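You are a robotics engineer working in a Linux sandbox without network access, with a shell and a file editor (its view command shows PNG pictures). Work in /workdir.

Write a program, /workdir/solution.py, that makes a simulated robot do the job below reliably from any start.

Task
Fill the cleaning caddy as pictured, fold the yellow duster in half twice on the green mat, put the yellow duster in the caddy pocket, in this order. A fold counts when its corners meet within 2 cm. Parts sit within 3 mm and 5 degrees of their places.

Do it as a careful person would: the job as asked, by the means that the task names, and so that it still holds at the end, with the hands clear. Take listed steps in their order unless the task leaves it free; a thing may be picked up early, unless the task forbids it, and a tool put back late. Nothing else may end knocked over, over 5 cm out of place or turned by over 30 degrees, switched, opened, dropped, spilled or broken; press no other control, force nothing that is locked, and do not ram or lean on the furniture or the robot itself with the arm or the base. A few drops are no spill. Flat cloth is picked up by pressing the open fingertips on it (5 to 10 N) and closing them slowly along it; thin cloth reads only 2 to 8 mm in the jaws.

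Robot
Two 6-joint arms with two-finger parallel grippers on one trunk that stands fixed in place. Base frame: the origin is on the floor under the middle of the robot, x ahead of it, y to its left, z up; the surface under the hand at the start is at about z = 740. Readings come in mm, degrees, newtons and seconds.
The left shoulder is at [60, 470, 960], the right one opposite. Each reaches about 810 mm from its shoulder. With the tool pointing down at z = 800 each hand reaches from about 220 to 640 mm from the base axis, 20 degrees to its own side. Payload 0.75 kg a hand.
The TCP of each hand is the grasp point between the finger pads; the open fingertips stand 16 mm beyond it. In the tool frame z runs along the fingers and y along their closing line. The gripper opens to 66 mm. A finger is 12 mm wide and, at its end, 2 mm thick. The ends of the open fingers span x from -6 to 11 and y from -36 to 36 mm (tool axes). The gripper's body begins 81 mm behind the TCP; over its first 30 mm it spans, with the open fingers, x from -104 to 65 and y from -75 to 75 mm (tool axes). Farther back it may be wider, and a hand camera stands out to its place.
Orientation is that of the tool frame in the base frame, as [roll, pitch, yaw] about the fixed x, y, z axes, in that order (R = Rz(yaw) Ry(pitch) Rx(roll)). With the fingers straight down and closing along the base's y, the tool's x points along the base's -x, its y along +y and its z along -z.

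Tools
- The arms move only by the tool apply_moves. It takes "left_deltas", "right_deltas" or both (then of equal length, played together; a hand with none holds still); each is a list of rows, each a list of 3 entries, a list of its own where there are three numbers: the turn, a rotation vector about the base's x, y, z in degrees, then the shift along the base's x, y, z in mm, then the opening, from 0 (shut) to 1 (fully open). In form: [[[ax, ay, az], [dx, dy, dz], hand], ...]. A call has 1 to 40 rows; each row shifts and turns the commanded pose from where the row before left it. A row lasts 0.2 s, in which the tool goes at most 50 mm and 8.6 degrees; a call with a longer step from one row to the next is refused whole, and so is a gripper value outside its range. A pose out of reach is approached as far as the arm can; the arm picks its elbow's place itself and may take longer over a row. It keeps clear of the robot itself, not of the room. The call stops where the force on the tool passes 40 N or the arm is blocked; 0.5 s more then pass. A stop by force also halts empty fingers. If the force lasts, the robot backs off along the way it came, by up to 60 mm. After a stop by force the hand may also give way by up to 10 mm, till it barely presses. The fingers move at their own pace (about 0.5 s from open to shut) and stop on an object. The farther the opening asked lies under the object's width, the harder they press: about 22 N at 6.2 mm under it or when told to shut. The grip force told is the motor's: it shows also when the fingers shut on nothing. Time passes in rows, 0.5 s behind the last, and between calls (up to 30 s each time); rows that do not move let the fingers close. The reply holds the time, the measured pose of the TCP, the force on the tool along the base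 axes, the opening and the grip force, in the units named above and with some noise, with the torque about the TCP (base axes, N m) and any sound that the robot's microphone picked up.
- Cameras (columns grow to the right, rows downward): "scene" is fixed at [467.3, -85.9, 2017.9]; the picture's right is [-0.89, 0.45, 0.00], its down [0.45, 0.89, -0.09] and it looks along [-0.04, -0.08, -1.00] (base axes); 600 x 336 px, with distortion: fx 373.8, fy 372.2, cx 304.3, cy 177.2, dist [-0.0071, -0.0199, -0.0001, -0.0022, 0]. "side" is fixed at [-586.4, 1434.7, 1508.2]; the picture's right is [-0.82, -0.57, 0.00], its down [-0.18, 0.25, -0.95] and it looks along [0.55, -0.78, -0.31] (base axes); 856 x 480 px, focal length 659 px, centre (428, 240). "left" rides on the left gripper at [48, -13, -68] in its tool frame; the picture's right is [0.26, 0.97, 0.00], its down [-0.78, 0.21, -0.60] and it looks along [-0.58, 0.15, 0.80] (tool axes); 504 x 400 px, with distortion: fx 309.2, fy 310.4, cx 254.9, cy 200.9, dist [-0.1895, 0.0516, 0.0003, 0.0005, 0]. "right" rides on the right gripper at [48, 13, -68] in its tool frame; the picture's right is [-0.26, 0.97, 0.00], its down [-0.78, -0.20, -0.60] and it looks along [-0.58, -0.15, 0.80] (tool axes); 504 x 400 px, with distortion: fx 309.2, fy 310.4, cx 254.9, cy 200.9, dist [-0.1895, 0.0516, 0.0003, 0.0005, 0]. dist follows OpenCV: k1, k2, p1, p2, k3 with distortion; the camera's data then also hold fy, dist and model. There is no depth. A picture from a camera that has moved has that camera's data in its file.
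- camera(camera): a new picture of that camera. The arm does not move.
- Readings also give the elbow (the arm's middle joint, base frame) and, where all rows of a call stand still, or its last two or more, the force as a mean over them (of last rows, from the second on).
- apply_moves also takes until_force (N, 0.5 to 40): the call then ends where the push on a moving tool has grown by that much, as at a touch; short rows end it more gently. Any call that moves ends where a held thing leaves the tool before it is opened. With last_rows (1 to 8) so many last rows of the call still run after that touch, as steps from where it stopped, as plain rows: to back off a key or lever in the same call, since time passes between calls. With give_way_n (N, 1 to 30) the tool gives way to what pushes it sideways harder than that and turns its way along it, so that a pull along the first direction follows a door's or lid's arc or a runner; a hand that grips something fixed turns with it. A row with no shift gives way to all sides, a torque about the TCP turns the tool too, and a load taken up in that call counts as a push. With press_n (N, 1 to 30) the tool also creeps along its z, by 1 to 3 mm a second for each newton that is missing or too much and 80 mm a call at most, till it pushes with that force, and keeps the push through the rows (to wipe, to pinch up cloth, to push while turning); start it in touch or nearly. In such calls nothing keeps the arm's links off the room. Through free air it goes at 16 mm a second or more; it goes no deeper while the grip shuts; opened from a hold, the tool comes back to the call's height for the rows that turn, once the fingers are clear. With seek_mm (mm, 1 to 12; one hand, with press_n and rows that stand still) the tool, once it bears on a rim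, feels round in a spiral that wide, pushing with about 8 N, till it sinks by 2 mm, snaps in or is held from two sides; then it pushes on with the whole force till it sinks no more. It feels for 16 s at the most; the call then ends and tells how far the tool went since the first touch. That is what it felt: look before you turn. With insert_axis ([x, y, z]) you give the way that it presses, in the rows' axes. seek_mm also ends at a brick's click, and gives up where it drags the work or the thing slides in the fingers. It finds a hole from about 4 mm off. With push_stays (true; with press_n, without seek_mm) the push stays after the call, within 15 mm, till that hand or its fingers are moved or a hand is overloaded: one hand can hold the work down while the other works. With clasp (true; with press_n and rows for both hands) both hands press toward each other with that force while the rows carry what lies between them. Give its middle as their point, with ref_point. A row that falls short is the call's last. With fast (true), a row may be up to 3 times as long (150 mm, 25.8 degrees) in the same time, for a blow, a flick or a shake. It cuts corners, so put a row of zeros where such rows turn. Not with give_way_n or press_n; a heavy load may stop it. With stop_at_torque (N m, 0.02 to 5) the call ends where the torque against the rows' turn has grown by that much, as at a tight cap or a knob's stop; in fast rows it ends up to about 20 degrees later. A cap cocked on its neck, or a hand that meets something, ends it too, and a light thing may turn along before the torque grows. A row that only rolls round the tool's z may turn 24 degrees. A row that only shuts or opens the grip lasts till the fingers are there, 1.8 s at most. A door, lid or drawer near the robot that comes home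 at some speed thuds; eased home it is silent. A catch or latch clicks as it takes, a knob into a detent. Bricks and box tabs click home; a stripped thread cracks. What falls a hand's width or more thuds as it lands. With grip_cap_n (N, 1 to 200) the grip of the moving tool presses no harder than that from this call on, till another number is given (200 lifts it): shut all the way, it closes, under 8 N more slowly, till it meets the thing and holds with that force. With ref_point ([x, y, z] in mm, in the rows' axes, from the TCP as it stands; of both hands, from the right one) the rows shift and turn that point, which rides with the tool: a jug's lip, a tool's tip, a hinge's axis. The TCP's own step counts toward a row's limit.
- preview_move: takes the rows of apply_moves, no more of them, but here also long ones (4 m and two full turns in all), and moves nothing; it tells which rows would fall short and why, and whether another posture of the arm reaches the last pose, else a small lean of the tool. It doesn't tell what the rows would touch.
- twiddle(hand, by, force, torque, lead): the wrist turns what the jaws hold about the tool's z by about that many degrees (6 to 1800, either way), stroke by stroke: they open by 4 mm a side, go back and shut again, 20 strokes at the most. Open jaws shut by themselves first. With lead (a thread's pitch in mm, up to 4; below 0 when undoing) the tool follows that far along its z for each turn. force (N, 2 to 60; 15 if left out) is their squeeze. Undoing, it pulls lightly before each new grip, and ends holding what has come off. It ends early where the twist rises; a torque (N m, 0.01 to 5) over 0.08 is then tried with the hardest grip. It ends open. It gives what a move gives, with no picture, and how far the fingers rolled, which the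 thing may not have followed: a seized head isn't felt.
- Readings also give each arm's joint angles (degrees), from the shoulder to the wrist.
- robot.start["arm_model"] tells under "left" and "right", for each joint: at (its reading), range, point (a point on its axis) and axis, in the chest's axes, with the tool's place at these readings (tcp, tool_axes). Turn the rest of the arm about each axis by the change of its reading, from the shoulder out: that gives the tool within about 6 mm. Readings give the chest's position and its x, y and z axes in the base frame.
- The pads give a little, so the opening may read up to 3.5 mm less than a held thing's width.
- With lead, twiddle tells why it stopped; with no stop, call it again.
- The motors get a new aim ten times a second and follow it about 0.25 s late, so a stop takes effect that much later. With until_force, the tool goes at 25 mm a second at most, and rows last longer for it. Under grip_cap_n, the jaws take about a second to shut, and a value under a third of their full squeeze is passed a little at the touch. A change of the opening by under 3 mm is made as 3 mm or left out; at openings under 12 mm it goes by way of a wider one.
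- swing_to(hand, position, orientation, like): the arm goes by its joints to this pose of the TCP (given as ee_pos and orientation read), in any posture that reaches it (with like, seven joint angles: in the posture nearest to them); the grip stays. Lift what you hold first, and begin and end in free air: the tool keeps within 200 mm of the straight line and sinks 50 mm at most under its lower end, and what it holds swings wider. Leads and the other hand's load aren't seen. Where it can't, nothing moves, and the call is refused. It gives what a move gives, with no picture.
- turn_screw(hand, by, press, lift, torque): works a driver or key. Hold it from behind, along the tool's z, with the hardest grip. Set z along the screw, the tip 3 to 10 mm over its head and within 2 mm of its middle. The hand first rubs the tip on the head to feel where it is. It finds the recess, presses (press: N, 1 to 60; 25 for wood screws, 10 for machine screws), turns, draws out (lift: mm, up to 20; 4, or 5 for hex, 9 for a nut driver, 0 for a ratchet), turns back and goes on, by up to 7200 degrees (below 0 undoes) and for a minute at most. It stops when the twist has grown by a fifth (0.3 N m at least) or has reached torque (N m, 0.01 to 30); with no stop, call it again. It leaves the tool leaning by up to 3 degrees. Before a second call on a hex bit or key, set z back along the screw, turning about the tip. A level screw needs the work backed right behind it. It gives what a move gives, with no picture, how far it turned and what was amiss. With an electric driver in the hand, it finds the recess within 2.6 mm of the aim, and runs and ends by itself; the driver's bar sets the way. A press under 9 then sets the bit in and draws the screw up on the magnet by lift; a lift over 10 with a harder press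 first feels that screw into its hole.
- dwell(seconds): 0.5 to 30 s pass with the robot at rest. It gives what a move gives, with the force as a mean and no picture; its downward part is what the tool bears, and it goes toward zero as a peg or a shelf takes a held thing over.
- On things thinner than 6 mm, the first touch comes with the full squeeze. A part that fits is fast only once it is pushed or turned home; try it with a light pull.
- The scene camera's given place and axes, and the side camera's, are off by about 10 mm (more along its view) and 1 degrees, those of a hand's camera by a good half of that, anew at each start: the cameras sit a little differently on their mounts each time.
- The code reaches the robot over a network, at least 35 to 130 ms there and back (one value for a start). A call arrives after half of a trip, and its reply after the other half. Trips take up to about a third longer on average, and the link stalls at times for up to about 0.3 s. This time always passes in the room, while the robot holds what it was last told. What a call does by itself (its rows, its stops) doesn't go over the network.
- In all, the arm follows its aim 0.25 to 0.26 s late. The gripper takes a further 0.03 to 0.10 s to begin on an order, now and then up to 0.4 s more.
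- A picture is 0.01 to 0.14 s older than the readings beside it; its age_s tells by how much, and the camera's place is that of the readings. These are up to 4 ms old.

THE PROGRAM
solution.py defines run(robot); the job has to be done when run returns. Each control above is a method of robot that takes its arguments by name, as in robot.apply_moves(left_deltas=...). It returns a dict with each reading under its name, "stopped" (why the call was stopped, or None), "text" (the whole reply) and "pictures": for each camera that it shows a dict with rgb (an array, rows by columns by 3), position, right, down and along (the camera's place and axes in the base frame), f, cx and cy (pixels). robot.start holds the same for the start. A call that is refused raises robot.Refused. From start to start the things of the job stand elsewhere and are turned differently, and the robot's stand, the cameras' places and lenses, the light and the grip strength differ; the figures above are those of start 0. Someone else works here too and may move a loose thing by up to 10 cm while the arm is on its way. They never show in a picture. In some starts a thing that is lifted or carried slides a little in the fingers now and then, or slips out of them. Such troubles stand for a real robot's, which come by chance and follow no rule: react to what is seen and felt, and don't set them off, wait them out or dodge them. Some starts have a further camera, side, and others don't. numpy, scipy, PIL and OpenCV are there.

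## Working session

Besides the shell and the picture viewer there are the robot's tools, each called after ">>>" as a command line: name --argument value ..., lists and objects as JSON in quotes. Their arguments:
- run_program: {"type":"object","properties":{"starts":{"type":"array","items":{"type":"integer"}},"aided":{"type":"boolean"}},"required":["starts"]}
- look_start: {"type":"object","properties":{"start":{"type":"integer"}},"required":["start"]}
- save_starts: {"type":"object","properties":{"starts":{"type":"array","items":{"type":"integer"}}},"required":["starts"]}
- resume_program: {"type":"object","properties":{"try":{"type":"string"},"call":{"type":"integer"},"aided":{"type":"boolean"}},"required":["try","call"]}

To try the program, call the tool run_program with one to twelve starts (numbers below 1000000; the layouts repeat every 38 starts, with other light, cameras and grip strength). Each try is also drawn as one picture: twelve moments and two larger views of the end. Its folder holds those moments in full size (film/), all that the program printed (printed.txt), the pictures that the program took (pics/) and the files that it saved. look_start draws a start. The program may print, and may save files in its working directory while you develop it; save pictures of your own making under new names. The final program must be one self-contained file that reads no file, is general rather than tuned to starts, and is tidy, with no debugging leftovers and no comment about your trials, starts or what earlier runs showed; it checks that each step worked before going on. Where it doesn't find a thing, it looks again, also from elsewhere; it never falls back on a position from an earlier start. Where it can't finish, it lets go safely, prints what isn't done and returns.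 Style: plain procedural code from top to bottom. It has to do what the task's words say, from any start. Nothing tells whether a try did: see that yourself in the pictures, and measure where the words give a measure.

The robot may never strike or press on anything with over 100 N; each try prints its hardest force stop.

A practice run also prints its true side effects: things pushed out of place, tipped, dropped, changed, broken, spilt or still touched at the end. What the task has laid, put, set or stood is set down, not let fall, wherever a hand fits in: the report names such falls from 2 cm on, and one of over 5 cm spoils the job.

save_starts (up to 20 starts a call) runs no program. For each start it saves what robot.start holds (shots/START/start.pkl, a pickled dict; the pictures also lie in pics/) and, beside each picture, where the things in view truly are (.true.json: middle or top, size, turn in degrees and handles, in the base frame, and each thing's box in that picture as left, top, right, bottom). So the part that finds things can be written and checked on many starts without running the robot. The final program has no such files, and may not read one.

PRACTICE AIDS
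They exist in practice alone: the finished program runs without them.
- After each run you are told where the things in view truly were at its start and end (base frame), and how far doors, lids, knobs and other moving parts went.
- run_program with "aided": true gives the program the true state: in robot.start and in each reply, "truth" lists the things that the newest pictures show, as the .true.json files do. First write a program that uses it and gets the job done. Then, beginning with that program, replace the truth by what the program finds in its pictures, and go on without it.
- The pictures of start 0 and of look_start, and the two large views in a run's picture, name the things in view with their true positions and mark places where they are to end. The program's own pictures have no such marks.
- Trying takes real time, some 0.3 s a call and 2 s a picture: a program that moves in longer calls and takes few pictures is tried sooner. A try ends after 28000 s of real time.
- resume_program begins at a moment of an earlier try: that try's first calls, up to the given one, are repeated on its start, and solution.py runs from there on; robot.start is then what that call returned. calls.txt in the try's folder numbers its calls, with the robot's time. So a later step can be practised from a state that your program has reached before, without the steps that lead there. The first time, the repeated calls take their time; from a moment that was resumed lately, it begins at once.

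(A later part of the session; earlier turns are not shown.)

>>> run_program --starts '[1,4,19,20,22,7,9,13,15,16,0,2]' --aided true

```text
start 1: the program ran to its end; ended at 205 s after 60 calls; force stops 0; side effects: none; picture: runs/043_start1/film.png
truly, at the start (base frame, mm): cleaning caddy middle [454.0, -427.0, 753.0], turned 91.0 degrees; contact spray can middle [535.0, 214.0, 792.0], turned -46.0 degrees; key polish bottle middle [466.0, 107.0, 788.0], turned 100.0 degrees; swab tube middle [693.0, 181.0, 782.0], turned 66.0 degrees; key brush middle [515.0, 309.0, 786.0], turned 68.0 degrees; head cleaner bottle middle [622.0, 248.0, 775.0], turned 74.0 degrees; fader grease pot middle [319.0, 132.0, 763.0], turned -145.0 degrees; dust blower middle [622.0, 160.0, 794.0], turned 43.0 degrees; cleaning cassette box middle [337.0, 254.0, 773.0], turned -65.0 degrees; screen wipes pack middle [390.0, 117.0, 770.0], turned 102.0 degrees; yellow duster middle [461.0, -136.0, 743.0], its own corners [[304.0, -2.0, 743.0], [326.0, -282.0, 744.0], [609.0, -265.0, 743.0], [587.0, 15.0, 743.0]], 100% lying open; green mat top [460.0, -135.0, 742.0], turned -90.0 degrees; caddy pocket top [527.0, -427.0, 746.0], turned 91.0 degrees; yellow patch plug middle [387.0, 584.0, 745.0], turned -176.0 degrees; yellow patch plug middle [343.0, 584.0, 745.0], turned -177.0 degrees; modular synth middle [490.0, 755.0, 772.0], turned -90.0 degrees
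truly, at the end (base frame, mm): cleaning caddy middle [454.0, -427.0, 753.0], turned 91.0 degrees; contact spray can middle [535.0, 214.0, 792.0], turned -46.0 degrees; key polish bottle middle [466.0, 107.0, 788.0], turned 100.0 degrees; swab tube middle [693.0, 181.0, 782.0], turned 66.0 degrees; key brush middle [515.0, 309.0, 786.0], turned 68.0 degrees; head cleaner bottle middle [622.0, 248.0, 775.0], turned 74.0 degrees; fader grease pot middle [319.0, 132.0, 763.0], turned -145.0 degrees; dust blower middle [622.0, 160.0, 794.0], turned 43.0 degrees; cleaning cassette box middle [337.0, 254.0, 773.0], turned -65.0 degrees; screen wipes pack middle [390.0, 117.0, 770.0], turned 102.0 degrees; yellow duster middle [513.0, -436.0, 759.0], its own corners [[472.0, -353.0, 747.0], [461.0, -381.0, 750.0], [471.0, -414.0, 747.0], [504.0, -405.0, 747.0]], 26% lying open; green mat top [460.0, -135.0, 742.0], turned -90.0 degrees; caddy pocket top [527.0, -427.0, 746.0], turned 91.0 degrees; yellow patch plug middle [343.0, 584.0, 745.0], turned -177.0 degrees; yellow patch plug middle [387.0, 584.0, 745.0], turned -176.0 degrees; yellow patch lead middle [365.0, 487.0, 742.0]

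start 4: the program ran to its end; ended at 208 s after 59 calls; force stops 0; side effects: none; picture: runs/043_start4/film.png
truly, at the start (base frame, mm): cleaning caddy middle [506.0, -346.0, 753.0], turned -80.0 degrees; contact spray can middle [547.0, 263.0, 792.0], turned 139.0 degrees; key polish bottle middle [698.0, 427.0, 788.0], turned -55.0 degrees; swab tube middle [631.0, 353.0, 782.0], turned -105.0 degrees; key brush middle [330.0, 244.0, 786.0], turned 56.0 degrees; head cleaner bottle middle [282.0, 333.0, 775.0], turned -39.0 degrees; fader grease pot middle [353.0, 305.0, 763.0], turned 107.0 degrees; dust blower middle [612.0, 463.0, 794.0], turned -40.0 degrees; cleaning cassette box middle [405.0, 398.0, 773.0], turned -111.0 degrees; screen wipes pack middle [467.0, 275.0, 770.0], turned 78.0 degrees; yellow duster middle [481.0, 18.0, 743.0], its own corners [[319.0, 145.0, 743.0], [352.0, -134.0, 744.0], [635.0, -105.0, 743.0], [601.0, 174.0, 743.0]], 100% lying open; green mat top [460.0, 15.0, 742.0], turned -90.0 degrees; caddy pocket top [434.0, -359.0, 746.0], turned -80.0 degrees
truly, at the end (base frame, mm): cleaning caddy middle [506.0, -346.0, 753.0], turned -80.0 degrees; contact spray can middle [547.0, 263.0, 792.0], turned 139.0 degrees; key polish bottle middle [698.0, 427.0, 788.0], turned -55.0 degrees; swab tube middle [631.0, 353.0, 782.0], turned -105.0 degrees; key brush middle [330.0, 244.0, 786.0], turned 56.0 degrees; head cleaner bottle middle [282.0, 333.0, 775.0], turned -39.0 degrees; fader grease pot middle [353.0, 305.0, 763.0], turned 107.0 degrees; dust blower middle [612.0, 463.0, 794.0], turned -40.0 degrees; cleaning cassette box middle [405.0, 398.0, 773.0], turned -111.0 degrees; screen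 wipes pack middle [467.0, 275.0, 770.0], turned 78.0 degrees; yellow duster middle [406.0, -372.0, 761.0], its own corners [[361.0, -305.0, 747.0], [358.0, -318.0, 748.0], [293.0, -350.0, 741.0], [433.0, -344.0, 747.0]], 27% lying open; green mat top [460.0, 15.0, 742.0], turned -90.0 degrees; caddy pocket top [434.0, -359.0, 746.0], turned -80.0 degrees; yellow patch lead middle [365.0, 637.0, 742.0]; yellow patch plug middle [343.0, 734.0, 745.0], turned -177.0 degrees; yellow patch plug middle [387.0, 734.0, 745.0], turned -176.0 degrees

start 19: the program ran to its end; ended at 213 s after 61 calls; force stops 0; side effects: none; picture: runs/043_start19/film.png
truly, at the start (base frame, mm): cleaning caddy middle [528.0, -528.0, 753.0], turned -82.0 degrees; contact spray can middle [281.0, 149.0, 792.0], turned 72.0 degrees; key polish bottle middle [514.0, 255.0, 788.0], turned 165.0 degrees; swab tube middle [446.0, 125.0, 782.0], turned 69.0 degrees; key brush middle [517.0, 108.0, 786.0], turned 135.0 degrees; head cleaner bottle middle [569.0, 129.0, 775.0], turned 9.0 degrees; fader grease pot middle [626.0, 246.0, 763.0], turned -4.0 degrees; dust blower middle [378.0, 120.0, 794.0], turned -99.0 degrees; cleaning cassette box middle [456.0, 211.0, 773.0], turned -86.0 degrees; screen wipes pack middle [404.0, 190.0, 770.0], turned -125.0 degrees; yellow duster middle [454.0, -145.0, 743.0], its own corners [[304.0, -3.0, 743.0], [311.0, -284.0, 744.0], [595.0, -282.0, 743.0], [588.0, -1.0, 743.0]], 100% lying open; green mat top [460.0, -135.0, 742.0], turned -90.0 degrees; caddy pocket top [455.0, -538.0, 746.0], turned -82.0 degrees; yellow patch plug middle [387.0, 584.0, 745.0], turned -176.0 degrees; yellow patch plug middle [343.0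, 584.0, 745.0], turned -177.0 degrees; modular synth middle [490.0, 755.0, 772.0], turned -90.0 degrees
truly, at the end (base frame, mm): cleaning caddy middle [528.0, -528.0, 753.0], turned -82.0 degrees; contact spray can middle [281.0, 149.0, 792.0], turned 72.0 degrees; key polish bottle middle [514.0, 255.0, 788.0], turned 165.0 degrees; swab tube middle [446.0, 125.0, 782.0], turned 69.0 degrees; key brush middle [517.0, 108.0, 786.0], turned 135.0 degrees; head cleaner bottle middle [569.0, 129.0, 775.0], turned 9.0 degrees; fader grease pot middle [626.0, 246.0, 763.0], turned -4.0 degrees; dust blower middle [378.0, 120.0, 794.0], turned -99.0 degrees; cleaning cassette box middle [456.0, 211.0, 773.0], turned -86.0 degrees; screen wipes pack middle [404.0, 190.0, 770.0], turned -125.0 degrees; yellow duster middle [473.0, -541.0, 753.0], its own corners [[408.0, -475.0, 747.0], [403.0, -479.0, 751.0], [389.0, -494.0, 747.0], [394.0, -509.0, 747.0]], 26% lying open; green mat top [460.0, -135.0, 742.0], turned -90.0 degrees; caddy pocket top [455.0, -538.0, 746.0], turned -82.0 degrees; yellow patch plug middle [343.0, 584.0, 745.0], turned -177.0 degrees; yellow patch plug middle [387.0, 584.0, 745.0], turned -176.0 degrees; yellow patch lead middle [365.0, 487.0, 742.0]

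start 20: the program ran to its end; ended at 209 s after 61 calls; force stops 0; side effects: none; picture: runs/043_start20/film.png
truly, at the start (base frame, mm): cleaning caddy middle [512.0, -436.0, 753.0], turned -85.0 degrees; contact spray can middle [564.0, 238.0, 792.0], turned 75.0 degrees; key polish bottle middle [525.0, 363.0, 788.0], turned 2.0 degrees; swab tube middle [696.0, 285.0, 782.0], turned 120.0 degrees; key brush middle [466.0, 152.0, 786.0], turned -76.0 degrees; head cleaner bottle middle [393.0, 396.0, 775.0], turned 44.0 degrees; fader grease pot middle [308.0, 193.0, 763.0], turned 118.0 degrees; dust blower middle [383.0, 169.0, 794.0], turned 176.0 degrees; cleaning cassette box middle [487.0, 240.0, 773.0], turned -116.0 degrees; screen wipes pack middle [308.0, 269.0, 770.0], turned 86.0 degrees; yellow duster middle [450.0, -109.0, 743.0], its own corners [[293.0, 25.0, 743.0], [315.0, -255.0, 744.0], [598.0, -238.0, 743.0], [576.0, 42.0, 743.0]], 100% lying open; green mat top [460.0, -85.0, 742.0], turned -90.0 degrees; caddy pocket top [439.0, -443.0, 746.0], turned -85.0 degrees; orange patch lead middle [455.0, 462.0, 742.0]; purple patch lead middle [545.0, 462.0, 742.0]; caddy leaflet middle [741.0, -66.0, 873.0], turned -89.0 degrees
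truly, at the end (base frame, mm): cleaning caddy middle [512.0, -436.0, 753.0], turned -85.0 degrees; contact spray can middle [564.0, 238.0, 792.0], turned 75.0 degrees; key polish bottle middle [525.0, 363.0, 788.0], turned 2.0 degrees; swab tube middle [696.0, 285.0, 782.0], turned 120.0 degrees; key brush middle [466.0, 152.0, 786.0], turned -76.0 degrees; head cleaner bottle middle [393.0, 396.0, 775.0], turned 44.0 degrees; fader grease pot middle [308.0, 193.0, 763.0], turned 118.0 degrees; dust blower middle [383.0, 169.0, 794.0], turned 176.0 degrees; cleaning cassette box middle [487.0, 240.0, 773.0], turned -116.0 degrees; screen wipes pack middle [308.0, 269.0, 770.0], turned 86.0 degrees; yellow duster middle [421.0, -445.0, 759.0], its own corners [[371.0, -366.0, 747.0], [368.0, -405.0, 757.0], [363.0, -410.0, 748.0], [435.0, -445.0, 747.0]], 27% lying open; green mat top [460.0, -85.0, 742.0], turned -90.0 degrees; caddy pocket top [439.0, -443.0, 746.0], turned -85.0 degrees; yellow patch plug middle [343.0, 634.0, 745.0], turned -177.0 degrees; yellow patch plug middle [387.0, 634.0, 745.0], turned -176.0 degrees; yellow patch lead middle [365.0, 537.0, 742.0]

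start 22: the program ran to its end; ended at 220 s after 60 calls; force stops 0; side effects: none; picture: runs/043_start22/film.png
truly, at the start (base frame, mm): cleaning caddy middle [495.0, -355.0, 753.0], turned -76.0 degrees; contact spray can middle [596.0, 337.0, 792.0], turned 48.0 degrees; key polish bottle middle [492.0, 408.0, 788.0], turned -14.0 degrees; swab tube middle [599.0, 433.0, 782.0], turned 35.0 degrees; key brush middle [703.0, 279.0, 786.0], turned 42.0 degrees; head cleaner bottle middle [428.0, 326.0, 775.0], turned -176.0 degrees; fader grease pot middle [308.0, 259.0, 763.0], turned -23.0 degrees; dust blower middle [685.0, 468.0, 794.0], turned 156.0 degrees; cleaning cassette box middle [297.0, 394.0, 773.0], turned -74.0 degrees; screen wipes pack middle [517.0, 243.0, 770.0], turned -168.0 degrees; yellow duster middle [448.0, 44.0, 743.0], its own corners [[297.0, 185.0, 743.0], [307.0, -96.0, 744.0], [590.0, -92.0, 743.0], [581.0, 189.0, 743.0]], 100% lying open; green mat top [460.0, 15.0, 742.0], turned -90.0 degrees; caddy pocket top [423.0, -374.0, 746.0], turned -76.0 degrees; yellow patch plug middle [343.0, 734.0, 745.0], turned -177.0 degrees; yellow patch plug middle [387.0, 734.0, 745.0], turned -176.0 degrees; yellow patch lead middle [365.0, 637.0, 742.0]
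truly, at the end (base frame, mm): cleaning caddy middle [495.0, -355.0, 753.0], turned -76.0 degrees; contact spray can middle [596.0, 337.0, 792.0], turned 48.0 degrees; key polish bottle middle [492.0, 408.0, 788.0], turned -14.0 degrees; swab tube middle [599.0, 433.0, 782.0], turned 35.0 degrees; key brush middle [703.0, 279.0, 786.0], turned 42.0 degrees; head cleaner bottle middle [428.0, 326.0, 775.0], turned -176.0 degrees; fader grease pot middle [308.0, 259.0, 763.0], turned -23.0 degrees; dust blower middle [685.0, 468.0, 794.0], turned 156.0 degrees; cleaning cassette box middle [297.0, 394.0, 773.0], turned -74.0 degrees; screen wipes pack middle [517.0, 243.0, 770.0], turned -168.0 degrees; yellow duster middle [411.0, -401.0, 760.0], its own corners [[346.0, -312.0, 747.0], [351.0, -393.0, 752.0], [310.0, -487.0, 742.0], [403.0, -414.0, 747.0]], 33% lying open; green mat top [460.0, 15.0, 742.0], turned -90.0 degrees; caddy pocket top [424.0, -374.0, 746.0], turned -76.0 degrees; yellow patch lead middle [365.0, 637.0, 742.0]; yellow patch plug middle [343.0, 734.0, 745.0], turned -177.0 degrees; yellow patch plug middle [387.0, 734.0, 745.0], turned -176.0 degrees

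start 7: the program ran to its end; ended at 210 s after 65 calls; force stops 0; side effects: none; picture: runs/043_start7/film.png
truly, at the start (base frame, mm): cleaning caddy middle [473.0, -357.0, 753.0], turned -84.0 degrees; contact spray can middle [543.0, 362.0, 792.0], turned 81.0 degrees; key polish bottle middle [475.0, 301.0, 788.0], turned -53.0 degrees; swab tube middle [368.0, 369.0, 782.0], turned -47.0 degrees; key brush middle [684.0, 293.0, 786.0], turned 179.0 degrees; head cleaner bottle middle [593.0, 316.0, 775.0], turned 91.0 degrees; fader grease pot middle [294.0, 228.0, 763.0], turned -141.0 degrees; dust blower middle [317.0, 438.0, 794.0], turned -31.0 degrees; cleaning cassette box middle [452.0, 413.0, 773.0], turned -81.0 degrees; screen wipes pack middle [392.0, 285.0, 770.0], turned 8.0 degrees; yellow duster middle [481.0, 5.0, 743.0], its own corners [[325.0, 140.0, 743.0], [345.0, -140.0, 744.0], [628.0, -125.0, 743.0], [608.0, 155.0, 743.0]], 100% lying open; green mat top [460.0, 15.0, 742.0], turned -90.0 degrees; caddy pocket top [400.0, -365.0, 746.0], turned -84.0 degrees
truly, at the end (base frame, mm): cleaning caddy middle [473.0, -357.0, 753.0], turned -84.0 degrees; contact spray can middle [543.0, 362.0, 792.0], turned 81.0 degrees; key polish bottle middle [475.0, 301.0, 788.0], turned -53.0 degrees; swab tube middle [368.0, 369.0, 782.0], turned -47.0 degrees; key brush middle [684.0, 293.0, 786.0], turned 179.0 degrees; head cleaner bottle middle [593.0, 316.0, 775.0], turned 91.0 degrees; fader grease pot middle [294.0, 228.0, 763.0], turned -141.0 degrees; dust blower middle [317.0, 438.0, 794.0], turned -31.0 degrees; cleaning cassette box middle [452.0, 413.0, 773.0], turned -81.0 degrees; screen wipes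 pack middle [392.0, 285.0, 770.0], turned 8.0 degrees; yellow duster middle [374.0, -379.0, 761.0], its own corners [[330.0, -319.0, 747.0], [344.0, -333.0, 748.0], [260.0, -354.0, 741.0], [393.0, -394.0, 747.0]], 30% lying open; green mat top [460.0, 15.0, 742.0], turned -90.0 degrees; caddy pocket top [400.0, -365.0, 746.0], turned -84.0 degrees; yellow patch lead middle [365.0, 637.0, 742.0]; yellow patch plug middle [343.0, 734.0, 745.0], turned -177.0 degrees; yellow patch plug middle [387.0, 734.0, 745.0], turned -176.0 degrees

start 9: the program ran to its end; ended at 214 s after 61 calls; force stops 0; side effects: none; picture: runs/043_start9/film.png
truly, at the start (base frame, mm): cleaning caddy middle [548.0, -442.0, 753.0], turned 100.0 degrees; contact spray can middle [321.0, 179.0, 792.0], turned 97.0 degrees; key polish bottle middle [556.0, 334.0, 788.0], turned 69.0 degrees; swab tube middle [721.0, 346.0, 782.0], turned -73.0 degrees; key brush middle [720.0, 283.0, 786.0], turned -155.0 degrees; head cleaner bottle middle [601.0, 258.0, 775.0], turned 149.0 degrees; fader grease pot middle [306.0, 303.0, 763.0], turned 7.0 degrees; dust blower middle [519.0, 171.0, 794.0], turned -111.0 degrees; cleaning cassette box middle [453.0, 266.0, 773.0], turned -44.0 degrees; screen wipes pack middle [298.0, 122.0, 771.0], turned -138.0 degrees; yellow duster middle [438.0, -76.0, 743.0], its own corners [[281.0, 58.0, 743.0], [303.0, -223.0, 744.0], [587.0, -204.0, 743.0], [564.0, 76.0, 743.0]], 100% lying open; green mat top [460.0, -85.0, 742.0], turned -90.0 degrees; caddy pocket top [621.0, -429.0, 746.0], turned 100.0 degrees; yellow patch plug middle [343.0, 634.0, 745.0], turned -177.0 degrees; yellow patch plug middle [387.0, 634.0,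 745.0], turned -176.0 degrees; modular synth middle [490.0, 805.0, 772.0], turned -90.0 degrees
truly, at the end (base frame, mm): cleaning caddy middle [548.0, -442.0, 753.0], turned 100.0 degrees; contact spray can middle [321.0, 179.0, 792.0], turned 97.0 degrees; key polish bottle middle [556.0, 334.0, 788.0], turned 69.0 degrees; swab tube middle [721.0, 346.0, 782.0], turned -73.0 degrees; key brush middle [720.0, 283.0, 786.0], turned -155.0 degrees; head cleaner bottle middle [601.0, 258.0, 775.0], turned 149.0 degrees; fader grease pot middle [306.0, 303.0, 763.0], turned 7.0 degrees; dust blower middle [519.0, 171.0, 794.0], turned -111.0 degrees; cleaning cassette box middle [453.0, 266.0, 773.0], turned -44.0 degrees; screen wipes pack middle [298.0, 122.0, 771.0], turned -138.0 degrees; yellow duster middle [643.0, -424.0, 752.0], its own corners [[564.0, -361.0, 747.0], [579.0, -367.0, 754.0], [565.0, -378.0, 750.0], [564.0, -368.0, 748.0]], 26% lying open; green mat top [460.0, -85.0, 742.0], turned -90.0 degrees; caddy pocket top [621.0, -429.0, 746.0], turned 100.0 degrees; yellow patch plug middle [343.0, 634.0, 745.0], turned -177.0 degrees; yellow patch plug middle [387.0, 634.0, 745.0], turned -176.0 degrees; yellow patch lead middle [365.0, 537.0, 742.0]

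start 13: the program ran to its end; ended at 212 s after 60 calls; force stops 0; side effects: none; picture: runs/043_start13/film.png
truly, at the start (base frame, mm): cleaning caddy middle [493.0, -381.0, 753.0], turned 98.0 degrees; contact spray can middle [501.0, 388.0, 792.0], turned 17.0 degrees; key polish bottle middle [542.0, 319.0, 788.0], turned 108.0 degrees; swab tube middle [539.0, 250.0, 782.0], turned -68.0 degrees; key brush middle [678.0, 272.0, 786.0], turned 136.0 degrees; head cleaner bottle middle [477.0, 281.0, 775.0], turned 9.0 degrees; fader grease pot middle [721.0, 402.0, 763.0], turned -109.0 degrees; dust blower middle [322.0, 346.0, 794.0], turned -117.0 degrees; cleaning cassette box middle [415.0, 317.0, 773.0], turned -89.0 degrees; screen wipes pack middle [359.0, 270.0, 770.0], turned -178.0 degrees; yellow duster middle [451.0, 4.0, 743.0], its own corners [[283.0, 124.0, 743.0], [330.0, -154.0, 744.0], [610.0, -111.0, 743.0], [563.0, 166.0, 743.0]], 100% lying open; green mat top [460.0, 15.0, 742.0], turned -90.0 degrees; caddy pocket top [566.0, -370.0, 746.0], turned 98.0 degrees
truly, at the end (base frame, mm): cleaning caddy middle [493.0, -381.0, 753.0], turned 98.0 degrees; contact spray can middle [501.0, 388.0, 792.0], turned 17.0 degrees; key polish bottle middle [542.0, 319.0, 788.0], turned 108.0 degrees; swab tube middle [539.0, 250.0, 782.0], turned -68.0 degrees; key brush middle [678.0, 272.0, 786.0], turned 136.0 degrees; head cleaner bottle middle [477.0, 281.0, 775.0], turned 9.0 degrees; fader grease pot middle [721.0, 402.0, 763.0], turned -109.0 degrees; dust blower middle [322.0, 346.0, 794.0], turned -117.0 degrees; cleaning cassette box middle [415.0, 317.0, 773.0], turned -89.0 degrees; screen wipes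 pack middle [359.0, 270.0, 770.0], turned -178.0 degrees; yellow duster middle [578.0, -377.0, 753.0], its own corners [[505.0, -306.0, 747.0], [507.0, -344.0, 754.0], [493.0, -338.0, 748.0], [492.0, -332.0, 748.0]], 28% lying open; green mat top [460.0, 15.0, 742.0], turned -90.0 degrees; caddy pocket top [566.0, -370.0, 746.0], turned 98.0 degrees; yellow patch lead middle [365.0, 637.0, 742.0]; orange patch plug middle [433.0, 659.0, 745.0], turned -177.0 degrees; orange patch lead middle [455.0, 562.0, 742.0]

start 15: the program ran to its end; ended at 208 s after 55 calls; force stops 0; side effects: none; picture: runs/043_start15/film.png
truly, at the start (base frame, mm): cleaning caddy middle [478.0, -471.0, 753.0], turned -85.0 degrees; contact spray can middle [483.0, 131.0, 792.0], turned -180.0 degrees; key polish bottle middle [694.0, 194.0, 788.0], turned -71.0 degrees; swab tube middle [296.0, 270.0, 782.0], turned 74.0 degrees; key brush middle [295.0, 156.0, 786.0], turned -83.0 degrees; head cleaner bottle middle [586.0, 341.0, 775.0], turned -116.0 degrees; fader grease pot middle [679.0, 410.0, 763.0], turned 124.0 degrees; dust blower middle [438.0, 189.0, 794.0], turned 171.0 degrees; cleaning cassette box middle [509.0, 281.0, 773.0], turned -68.0 degrees; screen wipes pack middle [363.0, 163.0, 770.0], turned -84.0 degrees; yellow duster middle [446.0, -95.0, 743.0], its own corners [[295.0, 46.0, 743.0], [305.0, -235.0, 744.0], [589.0, -230.0, 743.0], [578.0, 51.0, 743.0]], 100% lying open; green mat top [460.0, -85.0, 742.0], turned -90.0 degrees; caddy pocket top [405.0, -477.0, 746.0], turned -85.0 degrees; caddy leaflet middle [744.0, -85.0, 873.0], turned -90.0 degrees
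truly, at the end (base frame, mm): cleaning caddy middle [478.0, -471.0, 753.0], turned -85.0 degrees; contact spray can middle [483.0, 131.0, 792.0], turned -180.0 degrees; key polish bottle middle [694.0, 194.0, 788.0], turned -71.0 degrees; swab tube middle [296.0, 270.0, 782.0], turned 74.0 degrees; key brush middle [295.0, 156.0, 786.0], turned -83.0 degrees; head cleaner bottle middle [586.0, 341.0, 775.0], turned -116.0 degrees; fader grease pot middle [679.0, 410.0, 763.0], turned 124.0 degrees; dust blower middle [438.0, 189.0, 794.0], turned 171.0 degrees; cleaning cassette box middle [509.0, 281.0, 773.0], turned -68.0 degrees; screen wipes pack middle [363.0, 163.0, 770.0], turned -84.0 degrees; yellow duster middle [389.0, -491.0, 760.0], its own corners [[344.0, -392.0, 747.0], [333.0, -470.0, 748.0], [348.0, -496.0, 747.0], [395.0, -518.0, 747.0]], 30% lying open; green mat top [460.0, -85.0, 742.0], turned -90.0 degrees; caddy pocket top [405.0, -477.0, 746.0], turned -85.0 degrees; yellow patch plug middle [343.0, 634.0, 745.0], turned -177.0 degrees; yellow patch plug middle [387.0, 634.0, 745.0], turned -176.0 degrees; yellow patch lead middle [365.0, 537.0, 742.0]

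start 16: the program ran to its end; ended at 208 s after 62 calls; force stops 0; side effects: none; picture: runs/043_start16/film.png
truly, at the start (base frame, mm): cleaning caddy middle [643.0, -500.0, 753.0], turned 93.0 degrees; contact spray can middle [596.0, 102.0, 792.0], turned -62.0 degrees; key polish bottle middle [652.0, 298.0, 788.0], turned 128.0 degrees; swab tube middle [688.0, 204.0, 782.0], turned -22.0 degrees; key brush middle [485.0, 140.0, 786.0], turned -177.0 degrees; head cleaner bottle middle [680.0, 138.0, 775.0], turned 133.0 degrees; fader grease pot middle [395.0, 326.0, 763.0], turned 31.0 degrees; dust blower middle [574.0, 210.0, 794.0], turned -172.0 degrees; cleaning cassette box middle [422.0, 219.0, 773.0], turned -88.0 degrees; screen wipes pack middle [417.0, 117.0, 770.0], turned 65.0 degrees; yellow duster middle [511.0, -136.0, 743.0], its own corners [[354.0, -2.0, 743.0], [376.0, -282.0, 744.0], [659.0, -265.0, 743.0], [637.0, 15.0, 743.0]], 100% lying open; green mat top [510.0, -135.0, 742.0], turned -90.0 degrees; caddy pocket top [716.0, -496.0, 746.0], turned 93.0 degrees; yellow patch plug middle [393.0, 584.0, 745.0], turned -177.0 degrees; yellow patch plug middle [437.0, 584.0, 745.0], turned -176.0 degrees; modular synth middle [540.0, 755.0, 772.0], turned -90.0 degrees
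truly, at the end (base frame, mm): cleaning caddy middle [643.0, -500.0, 753.0], turned 93.0 degrees; contact spray can middle [596.0, 102.0, 792.0], turned -62.0 degrees; key polish bottle middle [652.0, 298.0, 788.0], turned 128.0 degrees; swab tube middle [688.0, 204.0, 782.0], turned -22.0 degrees; key brush middle [485.0, 140.0, 786.0], turned -177.0 degrees; head cleaner bottle middle [680.0, 138.0, 775.0], turned 133.0 degrees; fader grease pot middle [395.0, 326.0, 763.0], turned 31.0 degrees; dust blower middle [574.0, 210.0, 794.0], turned -172.0 degrees; cleaning cassette box middle [422.0, 219.0, 773.0], turned -88.0 degrees; screen wipes pack middle [417.0, 117.0, 770.0], turned 65.0 degrees; yellow duster middle [715.0, -499.0, 752.0], its own corners [[780.0, -427.0, 747.0], [776.0, -440.0, 761.0], [775.0, -427.0, 750.0], [777.0, -426.0, 748.0]], 26% lying open; green mat top [510.0, -135.0, 742.0], turned -90.0 degrees; caddy pocket top [716.0, -496.0, 746.0], turned 93.0 degrees; yellow patch plug middle [393.0, 584.0, 745.0], turned -177.0 degrees; yellow patch plug middle [437.0, 584.0, 745.0], turned -176.0 degrees; yellow patch lead middle [415.0, 487.0, 742.0]

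start 0: the program ran to its end; ended at 212 s after 62 calls; force stops 0; side effects: none; picture: runs/043_start0/film.png
truly, at the start (base frame, mm): cleaning caddy middle [496.0, -529.0, 753.0], turned -92.0 degrees; contact spray can middle [306.0, 272.0, 792.0], turned -56.0 degrees; key polish bottle middle [548.0, 134.0, 788.0], turned 142.0 degrees; swab tube middle [579.0, 216.0, 782.0], turned -48.0 degrees; key brush middle [475.0, 73.0, 786.0], turned -59.0 degrees; head cleaner bottle middle [617.0, 140.0, 775.0], turned -5.0 degrees; fader grease pot middle [309.0, 60.0, 763.0], turned -157.0 degrees; dust blower middle [489.0, 254.0, 794.0], turned -165.0 degrees; cleaning cassette box middle [459.0, 160.0, 773.0], turned -109.0 degrees; screen wipes pack middle [415.0, 66.0, 770.0], turned -98.0 degrees; yellow duster middle [414.0, -217.0, 743.0], its own corners [[252.0, -90.0, 743.0], [285.0, -369.0, 744.0], [567.0, -340.0, 743.0], [534.0, -61.0, 743.0]], 100% lying open; green mat top [410.0, -185.0, 742.0], turned -90.0 degrees; caddy pocket top [423.0, -527.0, 746.0], turned -92.0 degrees; modular synth middle [440.0, 705.0, 772.0], turned -90.0 degrees; yellow patch plug middle [337.0, 534.0, 745.0], turned -176.0 degrees; yellow patch plug middle [293.0, 534.0, 745.0], turned -177.0 degrees
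truly, at the end (base frame, mm): cleaning caddy middle [496.0, -529.0, 753.0], turned -92.0 degrees; contact spray can middle [306.0, 272.0, 792.0], turned -56.0 degrees; key polish bottle middle [548.0, 134.0, 788.0], turned 142.0 degrees; swab tube middle [579.0, 216.0, 782.0], turned -48.0 degrees; key brush middle [475.0, 73.0, 786.0], turned -59.0 degrees; head cleaner bottle middle [617.0, 140.0, 775.0], turned -5.0 degrees; fader grease pot middle [309.0, 60.0, 763.0], turned -157.0 degrees; dust blower middle [489.0, 254.0, 794.0], turned -165.0 degrees; cleaning cassette box middle [459.0, 160.0, 773.0], turned -109.0 degrees; screen wipes pack middle [414.0, 73.0, 770.0], turned -97.0 degrees; yellow duster middle [416.0, -551.0, 760.0], its own corners [[373.0, -444.0, 747.0], [383.0, -482.0, 750.0], [329.0, -579.0, 751.0], [392.0, -518.0, 747.0]], 31% lying open; green mat top [410.0, -185.0, 742.0], turned -90.0 degrees; caddy pocket top [423.0, -527.0, 746.0], turned -92.0 degrees; yellow patch plug middle [293.0, 534.0, 745.0], turned -177.0 degrees; yellow patch plug middle [337.0, 534.0, 745.0], turned -176.0 degrees; modular synth middle [440.0, 705.0, 772.0], turned -90.0 degrees

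start 2: the program ran to its end; ended at 207 s after 59 calls; force stops 0; side effects: none; picture: runs/043_start2/film.png
truly, at the start (base frame, mm): cleaning caddy middle [476.0, -413.0, 753.0], turned 97.0 degrees; contact spray can middle [777.0, 230.0, 792.0], turned 134.0 degrees; key polish bottle middle [531.0, 404.0, 788.0], turned -45.0 degrees; swab tube middle [747.0, 389.0, 782.0], turned 0.0 degrees; key brush middle [536.0, 268.0, 786.0], turned 174.0 degrees; head cleaner bottle middle [593.0, 230.0, 775.0], turned -6.0 degrees; fader grease pot middle [611.0, 324.0, 763.0], turned 71.0 degrees; dust blower middle [357.0, 399.0, 794.0], turned 70.0 degrees; cleaning cassette box middle [460.0, 236.0, 773.0], turned -110.0 degrees; screen wipes pack middle [439.0, 324.0, 770.0], turned 158.0 degrees; yellow duster middle [511.0, -36.0, 743.0], its own corners [[354.0, 98.0, 743.0], [376.0, -182.0, 744.0], [659.0, -165.0, 743.0], [637.0, 115.0, 743.0]], 100% lying open; green mat top [510.0, -35.0, 742.0], turned -90.0 degrees; caddy pocket top [548.0, -403.0, 746.0], turned 97.0 degrees; yellow patch plug middle [393.0, 684.0, 745.0], turned -177.0 degrees; yellow patch plug middle [437.0, 684.0, 745.0], turned -176.0 degrees; yellow patch lead middle [415.0, 587.0, 742.0]
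truly, at the end (base frame, mm): cleaning caddy middle [476.0, -413.0, 753.0], turned 97.0 degrees; contact spray can middle [777.0, 230.0, 792.0], turned 134.0 degrees; key polish bottle middle [531.0, 404.0, 788.0], turned -45.0 degrees; swab tube middle [747.0, 389.0, 782.0], turned 0.0 degrees; key brush middle [536.0, 268.0, 786.0], turned 174.0 degrees; head cleaner bottle middle [593.0, 230.0, 775.0], turned -6.0 degrees; fader grease pot middle [611.0, 324.0, 763.0], turned 71.0 degrees; dust blower middle [357.0, 399.0, 794.0], turned 70.0 degrees; cleaning cassette box middle [460.0, 236.0, 773.0], turned -110.0 degrees; screen wipes pack middle [439.0, 324.0, 770.0], turned 158.0 degrees; yellow duster middle [541.0, -413.0, 758.0], its own corners [[487.0, -317.0, 747.0], [479.0, -340.0, 753.0], [507.0, -381.0, 747.0], [546.0, -385.0, 747.0]], 29% lying open; green mat top [510.0, -35.0, 742.0], turned -90.0 degrees; caddy pocket top [548.0, -403.0, 746.0], turned 97.0 degrees; yellow patch plug middle [393.0, 684.0, 745.0], turned -177.0 degrees; yellow patch lead middle [415.0, 587.0, 742.0]; yellow patch plug middle [437.0, 684.0, 745.0], turned -176.0 degrees
```

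```bash
cd /workdir; for d in $(ls -d runs/043_* | sort -t t -k3 -n); do echo "${d#*start}: $(grep -h "cfg\|\] E \|hang\|TROUBLE\|Error" $d/say.txt | cut -d' ' -f3- | uniq | tr -s ' ' | tr '\n' ';')"; done
```

```text
0: cfg 38 10 1;E [ 7 1 -4] [ 8 -3 2] z749 max 13;hang [[24, 48, -135], [28, 8, -180], [22, -7, -180], [-33, 29, -119]] 8.0;E [ 5 10 -1] [ 40 -51 -61] z747 max 101;E [-6 24 17] [ 40 -46 -59] z747 max 101;hang [[26, 47, -124], [27, -7, -180], [-3, -47, -160], [-32, 34, -92]] 2.7;E [-11 10 -51] [ 38 -36 -99] z751 max 142;
1: cfg 16 12 1;E [ 6 0 -5] [ 6 -9 0] z749 max 16;hang [[7, 54, -138], [70, -2, -193], [35, 13, -193], [-28, 41, -134]] 2.2;E [ 5 57 16] [ 6 -55 -37] z746 max 80;E [ 4 66 22] [ 7 -44 -34] z746 max 80;hang [[10, 57, -136], [55, 28, -191], [32, 9, -191], [-22, 39, -134]] 2.0;E [11 43 9] [ 28 -25 -33] z750 max 61;
2: cfg 20 20 0;E [ 5 -1 -9] [ 7 -5 1] z749 max 16;hang [[15, 62, -132], [74, -10, -190], [25, 18, -190], [-18, 39, -131]] 2.0;E [12 58 2] [ 37 -53 -28] z746 max 101;E [-3 74 12] [ 39 -27 -26] z746 max 101;hang [[24, 63, -136], [66, 45, -190], [41, 29, -190], [-15, 49, -135]] 1.8;E [11 61 23] [ 22 -53 -44] z753 max 90;
4: cfg 26 12 1;E [ 3 -3 -8] [ 1 -14 -4] z749 max 16;hang [[11, 70, -130], [54, -31, -186], [20, 23, -186], [-22, 47, -130]] 1.9;E [ 7 60 4] [ 11 -78 -32] z747 max 103;E [ 6 66 6] [ 11 -73 -32] z747 max 103;hang [[5, 46, -131], [90, 15, -186], [-39, 50, -192], [-12, 45, -126]] 1.9;E [ 5 69 -70] [ 12 -39 -20] z748 max 140;
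7: cfg 26 12 1;E [ 7 0 -4] [ 2 -9 1] z749 max 12;hang [[14, 50, -138], [65, -19, -185], [15, 28, -185], [-22, 43, -133]] 2.0;E [ 6 77 6] [ 15 -64 -16] z754 max 106;E [ 9 63 3] [ 13 -78 -17] z754 max 106;hang [[20, 52, -130], [48, -46, -186], [-42, 56, -192], [11, 42, -128]] 2.0;E [-12 42 -86] [ 15 -66 -12] z748 max 139;
9: cfg 38 10 1;E [ 8 -3 -6] [14 2 1] z749 max 19;hang [[16, 34, -138], [-1, 37, -135], [-15, 39, -129], [-10, 50, -112]] 2.9;E [-11 -15 -14] [ 7 -4 -8] z750 max 17;E [-10 -15 -15] [ 7 -4 -7] z750 max 17;hang [[8, 55, -112], [-11, 54, -106], [-25, 53, -98], [-24, 60, -81]] 7.7;E [-14 -15 -16] [ 9 2 -8] z754 max 18;
13: cfg 20 20 0;E [ 7 1 -3] [ 2 -10 0] z749 max 13;hang [[4, 74, -120], [1, 58, -130], [-9, 50, -127], [-12, 55, -108]] 2.7;E [ 7 -11 -13] [19 -4 -6] z750 max 32;E [ 8 -12 -13] [19 -4 -6] z750 max 32;hang [[25, 55, -130], [-12, 51, -132], [-22, 45, -127], [-34, 27, -111]] 2.9;E [ 3 -13 -13] [38 14 8] z754 max 39;
15: cfg 16 12 1;E [ 5 0 -6] [ 3 -3 0] z749 max 12;hang [[13, 50, -139], [87, -15, -192], [40, 13, -192], [-24, 2, -145]] 1.6;E [20 96 34] [70 -1 11] z756 max 104;E [-4 91 29] [73 31 22] z756 max 104;hang [[21, 56, -139], [66, -21, -192], [31, -24, -192], [-31, 8, -137]] 1.8;E [18 58 13] [ 77 -53 -27] z748 max 136;
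16: cfg 26 12 1;E [ 7 0 -8] [ 7 -4 2] z749 max 16;hang [[21, 64, -128], [9, 64, -124], [-4, 66, -120], [-10, 66, -103]] 2.8;E [ -9 -10 -13] [ 5 -4 -1] z750 max 13;hang [[15, 45, -136], [5, 47, -133], [-27, 50, -125], [-59, 40, -95]] 2.8;E [-13 -14 -13] [5 2 0] z761 max 20;
19: cfg 38 10 1;E [ 6 -1 -5] [ 4 -9 -4] z749 max 15;hang [[9, 45, -136], [-10, 39, -130], [-11, 50, -129], [-13, 66, -108]] 7.3;E [ 2 -3 -10] [ -4 -23 -12] z749 max 24;E [ 1 -8 -13] [ -4 -22 -9] z749 max 24;hang [[12, 41, -105], [-7, 23, -113], [-4, 35, -115], [-4, 51, -100]] 3.6;E [ 6 -13 -16] [ 3 -28 -13] z751 max 37;
20: cfg 20 20 0;E [ 7 2 -6] [ 3 -7 -1] z749 max 14;hang [[-3, 66, -131], [49, -15, -190], [39, 5, -190], [-18, 33, -135]] 2.0;E [14 60 41] [ 41 -48 -31] z752 max 100;E [ 0 72 49] [ 43 -26 -15] z752 max 100;hang [[-35, 69, -128], [64, -2, -190], [15, 31, -190], [-45, 35, -127]] 2.0;E [ 6 63 -5] [ 39 -46 -5] z757 max 102;
22: cfg 16 12 1;E [11 1 -4] [12 -4 1] z749 max 19;hang [[29, 42, -139], [63, -5, -190], [25, 7, -190], [-24, 10, -144]] 1.8;E [16 62 20] [ 56 -19 -8] z758 max 88;E [-1 65 21] [58 0 -1] z758 max 88;hang [[19, 53, -141], [47, -32, -189], [-60, -48, -195], [-5, -10, -140]] 1.9;E [ 15 45 -63] [ 80 -33 -81] z752 max 179;
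```

```bash
cd /workdir && cat src/p1_base.py
```

```text
"""Fill the cleaning caddy, fold the duster twice and lay it in the caddy's pocket.

Lengths are in mm and angles in degrees. A pose is a position and a rotation matrix in the base frame.
"""
from functools import cache
from itertools import product

import cv2
import numpy as np
from scipy.spatial import cKDTree
from scipy.spatial.transform import Rotation

# ---------------------------------------------------------------- the robot

HANDS = ('left', 'right')
SHOULDER = {'left': np.array([60., 470., 960.]), 'right': np.array([60., -470., 960.])}
SENSE = {'left': -1, 'right': 1}
UPPER_ARM, FOREARM, WRIST_TO_TCP = np.array([59.55, 0., 300.]), 300., 199.7
JOINT_LOW = np.array([-150., -45., 22., -100., 6., -168.])
JOINT_HIGH = np.array([150., 71.5, 165., 100., 120., 168.])
CAMERA_AT = {'left': np.array([47.3, -12.6, -67.]), 'right': np.array([47.5, 12.6, -68.6])}
CAMERA_TURN = {'left': [-31.155, -23.985, 72.43], 'right': [-25.677, -33.36, 100.8]}
FULL_OPENING = 66.
# The likely size of an arm's errors: its joints (6), its camera's place and turn (3 + 3), its foot's place and lean (3 + 2).
ERROR_SPREAD = np.array([1., .4, .4, 2.5, 1.5, 2.5, 4, 4, 4, .35, .35, .1, 3.5, 3.5, 1.2, .3, .3])
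UP = np.array([0., 0., 1.])
TABLE = 740.


class Trouble(Exception):
    """A step did not work."""


# ---------------------------------------------------------------- geometry

def rot_z(angle):
    c, s = np.cos(np.radians(angle)), np.sin(np.radians(angle))
    return np.array([[c, s, 0 * c], [-s, c, 0 * c], [0 * c, 0 * c, 0 * c + 1]]).T


def rot_y(angle):
    c, s = np.cos(np.radians(angle)), np.sin(np.radians(angle))
    return np.array([[c, 0 * c, -s], [0 * c, 0 * c + 1, 0 * c], [s, 0 * c, c]]).T


def turn(vector):
    return Rotation.from_rotvec(vector, degrees=True).as_matrix()


def turn_of(R):
    return Rotation.from_matrix(R).as_rotvec(degrees=True)


def norm(v):
    return np.sqrt(np.einsum('...i,...i', v, v))


def unit(v):
    return v / np.maximum(norm(v), 1e-9)[..., None]


def heading(v):
    return np.degrees(np.arctan2(v[1], v[0]))


def wrap(angle, period=360.):
    return (angle + period / 2) % period - period / 2


def at_height(p, z):
    return np.array([p[0], p[1], z])


def compose(outer, inner):
    return outer[0] + outer[1] @ inner[0], outer[1] @ inner[1]


def invert(frame):
    return -frame[0] @ frame[1], frame[1].T


def refine(misfit, x, prior, spread, tolerance, noise):
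    """One Gauss-Newton step on x; misfits well beyond the tolerance count for little."""
    now = misfit(x)
    slopes = np.array([(misfit(x + step) - now) * 1e3 for step in np.diag(spread) / 1e3]).reshape(len(x), -1)
    weighted = slopes / (1 + (now / tolerance) ** 2) / noise ** 2
    return x - spread * np.linalg.solve(weighted @ slopes.T + np.eye(len(x)), weighted @ now + (x - prior) / spread)


def tool_frame(towards, tilt=0., roll=0.):
    """Fingers down, leaning by tilt to point towards a heading; with no roll they close across that heading."""
    return rot_z(towards) @ rot_y(180 - tilt) @ rot_z(roll)


def forward(hand, q):
    """The tool's pose at these joint angles."""
    s = SENSE[hand]
    R = rot_z(s * q[0]) @ rot_y(q[1])
    p = SHOULDER[hand] + R @ UPPER_ARM
    R = R @ rot_y(q[2])
    p = p + R[:, 2] * FOREARM
    R = R @ rot_z(s * q[3]) @ rot_y(q[4]) @ rot_z(s * q[5])
    return p + R[:, 2] * WRIST_TO_TCP, R


def inverse(hand, p, R):
    """The joint angles, elbow up, for a pose or a list of poses; the arm is stretched towards a pose out of reach."""
    s = SENSE[hand]
    x, y, z = (p - R[..., 2] * WRIST_TO_TCP - SHOULDER[hand]).T
    upper, crank = norm(UPPER_ARM), np.arctan2(UPPER_ARM[0], UPPER_ARM[2])
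    bend = np.arccos(np.clip((x * x + y * y + z * z - upper ** 2 - FOREARM ** 2) / (2 * upper * FOREARM), -1, 1))
    lean = np.arctan2(np.hypot(x, y), z) - np.arctan2(FOREARM * np.sin(bend), upper + FOREARM * np.cos(bend))
    M = (np.swapaxes(R, -1, -2) @ rot_z(heading((x, y))) @ rot_y(np.degrees(lean + bend))).T
    return np.degrees([s * np.arctan2(y, x), lean - crank, bend + crank, s * np.arctan2(M[1, 2], M[0, 2]),
                       np.arccos(np.clip(M[2, 2], -1, 1)), s * np.arctan2(M[2, 1], -M[2, 0])]).T


def joint_room(hand, p, R):
    """By how many degrees the joints stay inside their comfortable range at this pose; below 0 if they don't."""
    q = inverse(hand, p, R)
    return np.minimum(q - JOINT_LOW, JOINT_HIGH - q).min(-1)


# ---------------------------------------------------------------- moving

def note_readings(bot, reply):
    for hand in HANDS:
        R = Rotation.from_euler('xyz', reply[hand + '_orientation'], degrees=True).as_matrix()
        bot[hand].update(read=inverse(hand, np.array(reply[hand + '_ee_pos']), R), gap=reply[hand + '_opening'],
                         squeeze=reply[hand + '_grip_force'], force=np.array(reply[hand + '_wrist_force']))
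    bot['stopped'] = reply['stopped']


def wake(robot):
    """The program's picture of the robot: for each arm its readings, its last command and its calibration."""
    bot = {'robot': robot, 'gains': {}}
    for hand in HANDS:
        bot[hand] = {'errors': 0 * ERROR_SPREAD, 'grip': 1., 'holds': None, 'load': (), 'width': 0.}
    note_readings(bot, robot.start)
    for hand in HANDS:
        anchor(bot, hand)
    return bot


def friction_leads(q):
    """How far each joint's command leads its reading while it turns backward and forward; the shoulder's load adds to it."""
    upper, fore, tool = np.sin(np.radians([q[1] + 11, q[1] + q[2], q[1] + q[2] + q[4]]))
    return np.array([[-.14, -.35 - 1.35 * upper - .7 * fore - .15 * tool, -.8, -.1, -.2, -.15],
                     [.14, -.05 - .35 * upper - .1 * tool, -.1, .1, .22, .15]])


def anchor(bot, hand):
    """Rows only shift the command, so set it outright, to where the hand is now."""
    arm = bot[hand]
    arm['aim'] = arm['read'] + friction_leads(arm['read']).mean(0)
    p, R = forward(hand, arm['aim'])
    angles = Rotation.from_matrix(R).as_euler('xyz', degrees=True)
    try:
        note_readings(bot, bot['robot'].swing_to(hand=hand, position=p.tolist(), orientation=angles.tolist(),
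                                                 like=np.insert(arm['read'], 2, 0).tolist()))
    except bot['robot'].Refused:
        arm['aim'] = arm['read']


def true_pose(hand, read, errors):
    p, R = forward(hand, read + errors[:6])
    lean = turn([*errors[15:], 0])
    return SHOULDER[hand] + errors[12:15] + lean @ (p - SHOULDER[hand]), lean @ R


def reading_for(hand, p, R, errors):
    lean = turn([*errors[15:], 0])
    return inverse(hand, SHOULDER[hand] + (p - SHOULDER[hand] - errors[12:15]) @ lean, lean.T @ R) - errors[:6]


def pose(bot, hand):
    return true_pose(hand, bot[hand]['read'], bot[hand]['errors'])


def joints(bot, hand):
    """The joint angles that would put a faultless arm's tool where this one's is."""
    return inverse(hand, *pose(bot, hand))


def steps(count):
    """Fractions of a way that start and end gently."""
    t = np.arange(1, count + 1) / count
    return t - .6 * np.sin(2 * np.pi * t) / (2 * np.pi)


def line(hand, start, end, pace=25.):
    """Joint angles, one set a row, along the straight way between two poses."""
    (p, R), (p_end, R_end) = start, end
    spin = turn_of(R_end @ R.T)
    count = int(max(1, np.ceil(max(norm(p_end - p) / pace, norm(spin) / 5))))
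    return [inverse(hand, p + (p_end - p) * t, turn(spin * t) @ R) for t in steps(count)]


def arc(hand, q, q_end, pace=28.):
    """Joint angles, one set a row, turning all joints evenly."""
    poses = [forward(hand, q + (q_end - q) * t) for t in np.linspace(0, 1, 7)]
    length = sum(norm(b[0] - a[0]) for a, b in zip(poses, poses[1:]))
    angle = sum(norm(turn_of(b[1] @ a[1].T)) for a, b in zip(poses, poses[1:]))
    return [q + (q_end - q) * t for t in steps(int(max(1, np.ceil(max(length / pace, angle / 12)))))]


def aims_for(hand, arm, path):
    """The commands that make the soft, sticking joints follow a path."""
    at, aim, aims = arm['read'].copy(), arm['aim'].copy(), []
    for q in path:
        wanted = reading_for(hand, *forward(hand, q), arm['errors'])
        moves, leads = np.abs(wanted - at) > .04, friction_leads(wanted)
        aim[moves] = (wanted + np.where(wanted > at, leads[1], leads[0]))[moves]
        at[moves] = wanted[moves]
        aims.append(aim.copy())
    return aims


def row_between(hand, q, q_next, grip):
    (p, R), (p_next, R_next) = forward(hand, q), forward(hand, q_next)
    return [turn_of(R_next @ R.T).tolist(), (p_next - p).tolist(), float(grip)]


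def astray(arm):
    """Whether an arm's joints are farther from their command than friction and a touch explain."""
    lead, leads = arm['aim'] - arm['read'], friction_leads(arm['read'])
    return np.max(np.maximum(lead - leads[1], leads[0] - lead) / [1, 1, 1, 2, 2, 2]) > 3


def play(bot, aims, grips=None):
    """Send lists of commanded joint angles, and of openings, to one or both arms."""
    count = max(len(a) for a in aims.values())
    rows, last = {hand: [] for hand in aims}, {hand: bot[hand]['aim'] for hand in aims}
    for i in range(count):
        goal = {hand: aims[hand][min(i, len(aims[hand]) - 1)] for hand in aims}
        whole = [row_between(hand, last[hand], goal[hand], 0) for hand in aims]
        parts = int(max(1, np.ceil(max(max(norm(spin) / 8, norm(shift) / 46) for spin, shift, _ in whole))))
        for hand in aims:
            if grips and hand in grips:
                bot[hand]['grip'] = grips[hand][min(i, len(grips[hand]) - 1)]
            between = np.linspace(last[hand], goal[hand], parts + 1)
            rows[hand] += [row_between(hand, a, b, bot[hand]['grip']) for a, b in zip(between, between[1:])]
        last = goal
    for hand in aims:
        bot[hand]['aim'] = last[hand]
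    for first in range(0, len(rows[hand]), 40):
        deltas = {hand + '_deltas': rows[hand][first:first + 40] for hand in aims}
        note_readings(bot, bot['robot'].apply_moves(**deltas))
        if bot['stopped']:
            break
    lost = [hand for hand in aims if bot['stopped'] or astray(bot[hand])]
    short = any(norm(forward(hand, last[hand])[0] - forward(hand, bot[hand]['read'])[0]) > 25 for hand in lost)
    reason = bot['stopped'] or short and 'an arm fell short of its goal'
    for hand in lost:
        say('   anchor', hand, bot[hand]['aim'] - bot[hand]['read'])  # DEV
        anchor(bot, hand)
    if reason:
        raise Trouble(reason)


def follow(bot, paths, grips=None):
    """Lead one or both arms along paths of joint angles."""
    play(bot, {hand: aims_for(hand, bot[hand], paths[hand]) for hand in paths}, grips)


def move(bot, hand, p, R, pace=25.):
    follow(bot, {hand: line(hand, pose(bot, hand), (p, R), pace)})


def settle(bot, hand, p, R, within, tries=3):
    """Nudge the joints until the tool is truly at this pose."""
    arm = bot[hand]
    for _ in range(tries):
        if norm(pose(bot, hand)[0] - p) < within:
            return
        off = reading_for(hand, p, R, arm['errors']) - arm['read']
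        lead, leads = arm['aim'] - arm['read'], friction_leads(arm['read'])
        lead = np.where(off > 0, np.maximum(lead, leads[1] - .1), np.minimum(lead, leads[0] + .1))
        play(bot, {hand: [np.where(np.abs(off) > [.05, .05, .08, .12, .12, .3], arm['read'] + off + lead, arm['aim'])]})


def set_grip(bot, hand, gap, rows=1):
    grips = np.linspace(bot[hand]['grip'], np.clip(gap / FULL_OPENING, 0, 1), rows + 1)[1:]
    play(bot, {hand: [bot[hand]['aim']] * rows}, {hand: grips})


# ---------------------------------------------------------------- seeing

def camera_pose(hand, read, errors):
    p, R = true_pose(hand, read, errors)
    return p + R @ (CAMERA_AT[hand] + errors[6:9]), R @ turn(errors[9:12]) @ turn(CAMERA_TURN[hand])


def place_camera(view, errors):
    p, R = true_pose(view['camera'], view['read'], errors)
    view['p'], view['R'] = camera_pose(view['camera'], view['read'], errors)
    view['mount'] = ((view['p'] - p) @ R, R.T @ view['R'])


def view_of(bot, camera, picture):
    axes = np.array([picture['right'], picture['down'], picture['along']], float).T
    rgb = cv2.GaussianBlur(picture['rgb'].astype(np.float32), (0, 0), .7) * bot['gains'].get(camera, 1)
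    view = {'camera': camera, 'rgb': rgb,
            'p': np.array(picture['position'], float), 'R': Rotation.from_matrix(axes).as_matrix(),
            'f': np.array([picture['f'], picture.get('fy', picture['f'])]),
            'c': np.array([picture['cx'], picture['cy']]), 'dist': np.array(picture.get('dist', np.zeros(5)), float)}
    if camera in HANDS:
        R = view['R'] @ turn(CAMERA_TURN[camera]).T
        view['read'] = inverse(camera, view['p'] - R @ CAMERA_AT[camera], R)
        view['gap'] = bot[camera]['gap']
        place_camera(view, bot[camera]['errors'])
    elif camera in bot:
        view['p'], view['R'] = bot[camera]
    return view


def look(bot, camera):
    return view_of(bot, camera, bot['robot'].camera(camera=camera)['pictures'][camera])


def project(view, points):
    """Pixels of points in the base frame; points far outside the view land far outside the picture."""
    local = (points - view['p']) @ view['R']
    x, y = (local[..., i] / np.maximum(local[..., 2], 1e-3) for i in (0, 1))
    r2 = np.minimum(x * x + y * y, 2.5)
    k1, k2, p1, p2, k3 = view['dist']
    gain = 1 + r2 * (k1 + r2 * (k2 + r2 * k3))
    bent = np.stack([x * gain + 2 * p1 * x * y + p2 * (r2 + 2 * x * x),
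                     y * gain + 2 * p2 * x * y + p1 * (r2 + 2 * y * y)], -1)
    return np.clip(bent * view['f'] + view['c'], -1e4, 1e4)


def rays(view, pixels):
    """Directions of pixels in the camera's axes."""
    K = np.array([[view['f'][0], 0, view['c'][0]], [0, view['f'][1], view['c'][1]], [0, 0, 1]])
    flat = cv2.undistortPointsIter(np.asarray(pixels, float).reshape(-1, 1, 2), K, view['dist'], None, None,
                                   (cv2.TERM_CRITERIA_COUNT, 20, 0))[:, 0]
    return np.c_[flat, np.ones(len(flat))]


def on_level(p, directions, z):
    return p + directions * ((z - p[2]) / np.minimum(directions[..., 2], -1e-3))[..., None]


def sample(image, pixels, outside=0.):
    """Values of an image at pixels of any shape."""
    flat = pixels.reshape(-1, 2).astype(np.float32)
    padded = np.concatenate([flat, np.zeros((-len(flat) % 1024, 2), np.float32)]).reshape(-1, 1024, 2)
    values = cv2.remap(image, padded, None, cv2.INTER_LINEAR, borderValue=(outside,) * 4)
    return values.reshape((-1,) + image.shape[2:])[:len(flat)].reshape(pixels.shape[:-1] + image.shape[2:])
```

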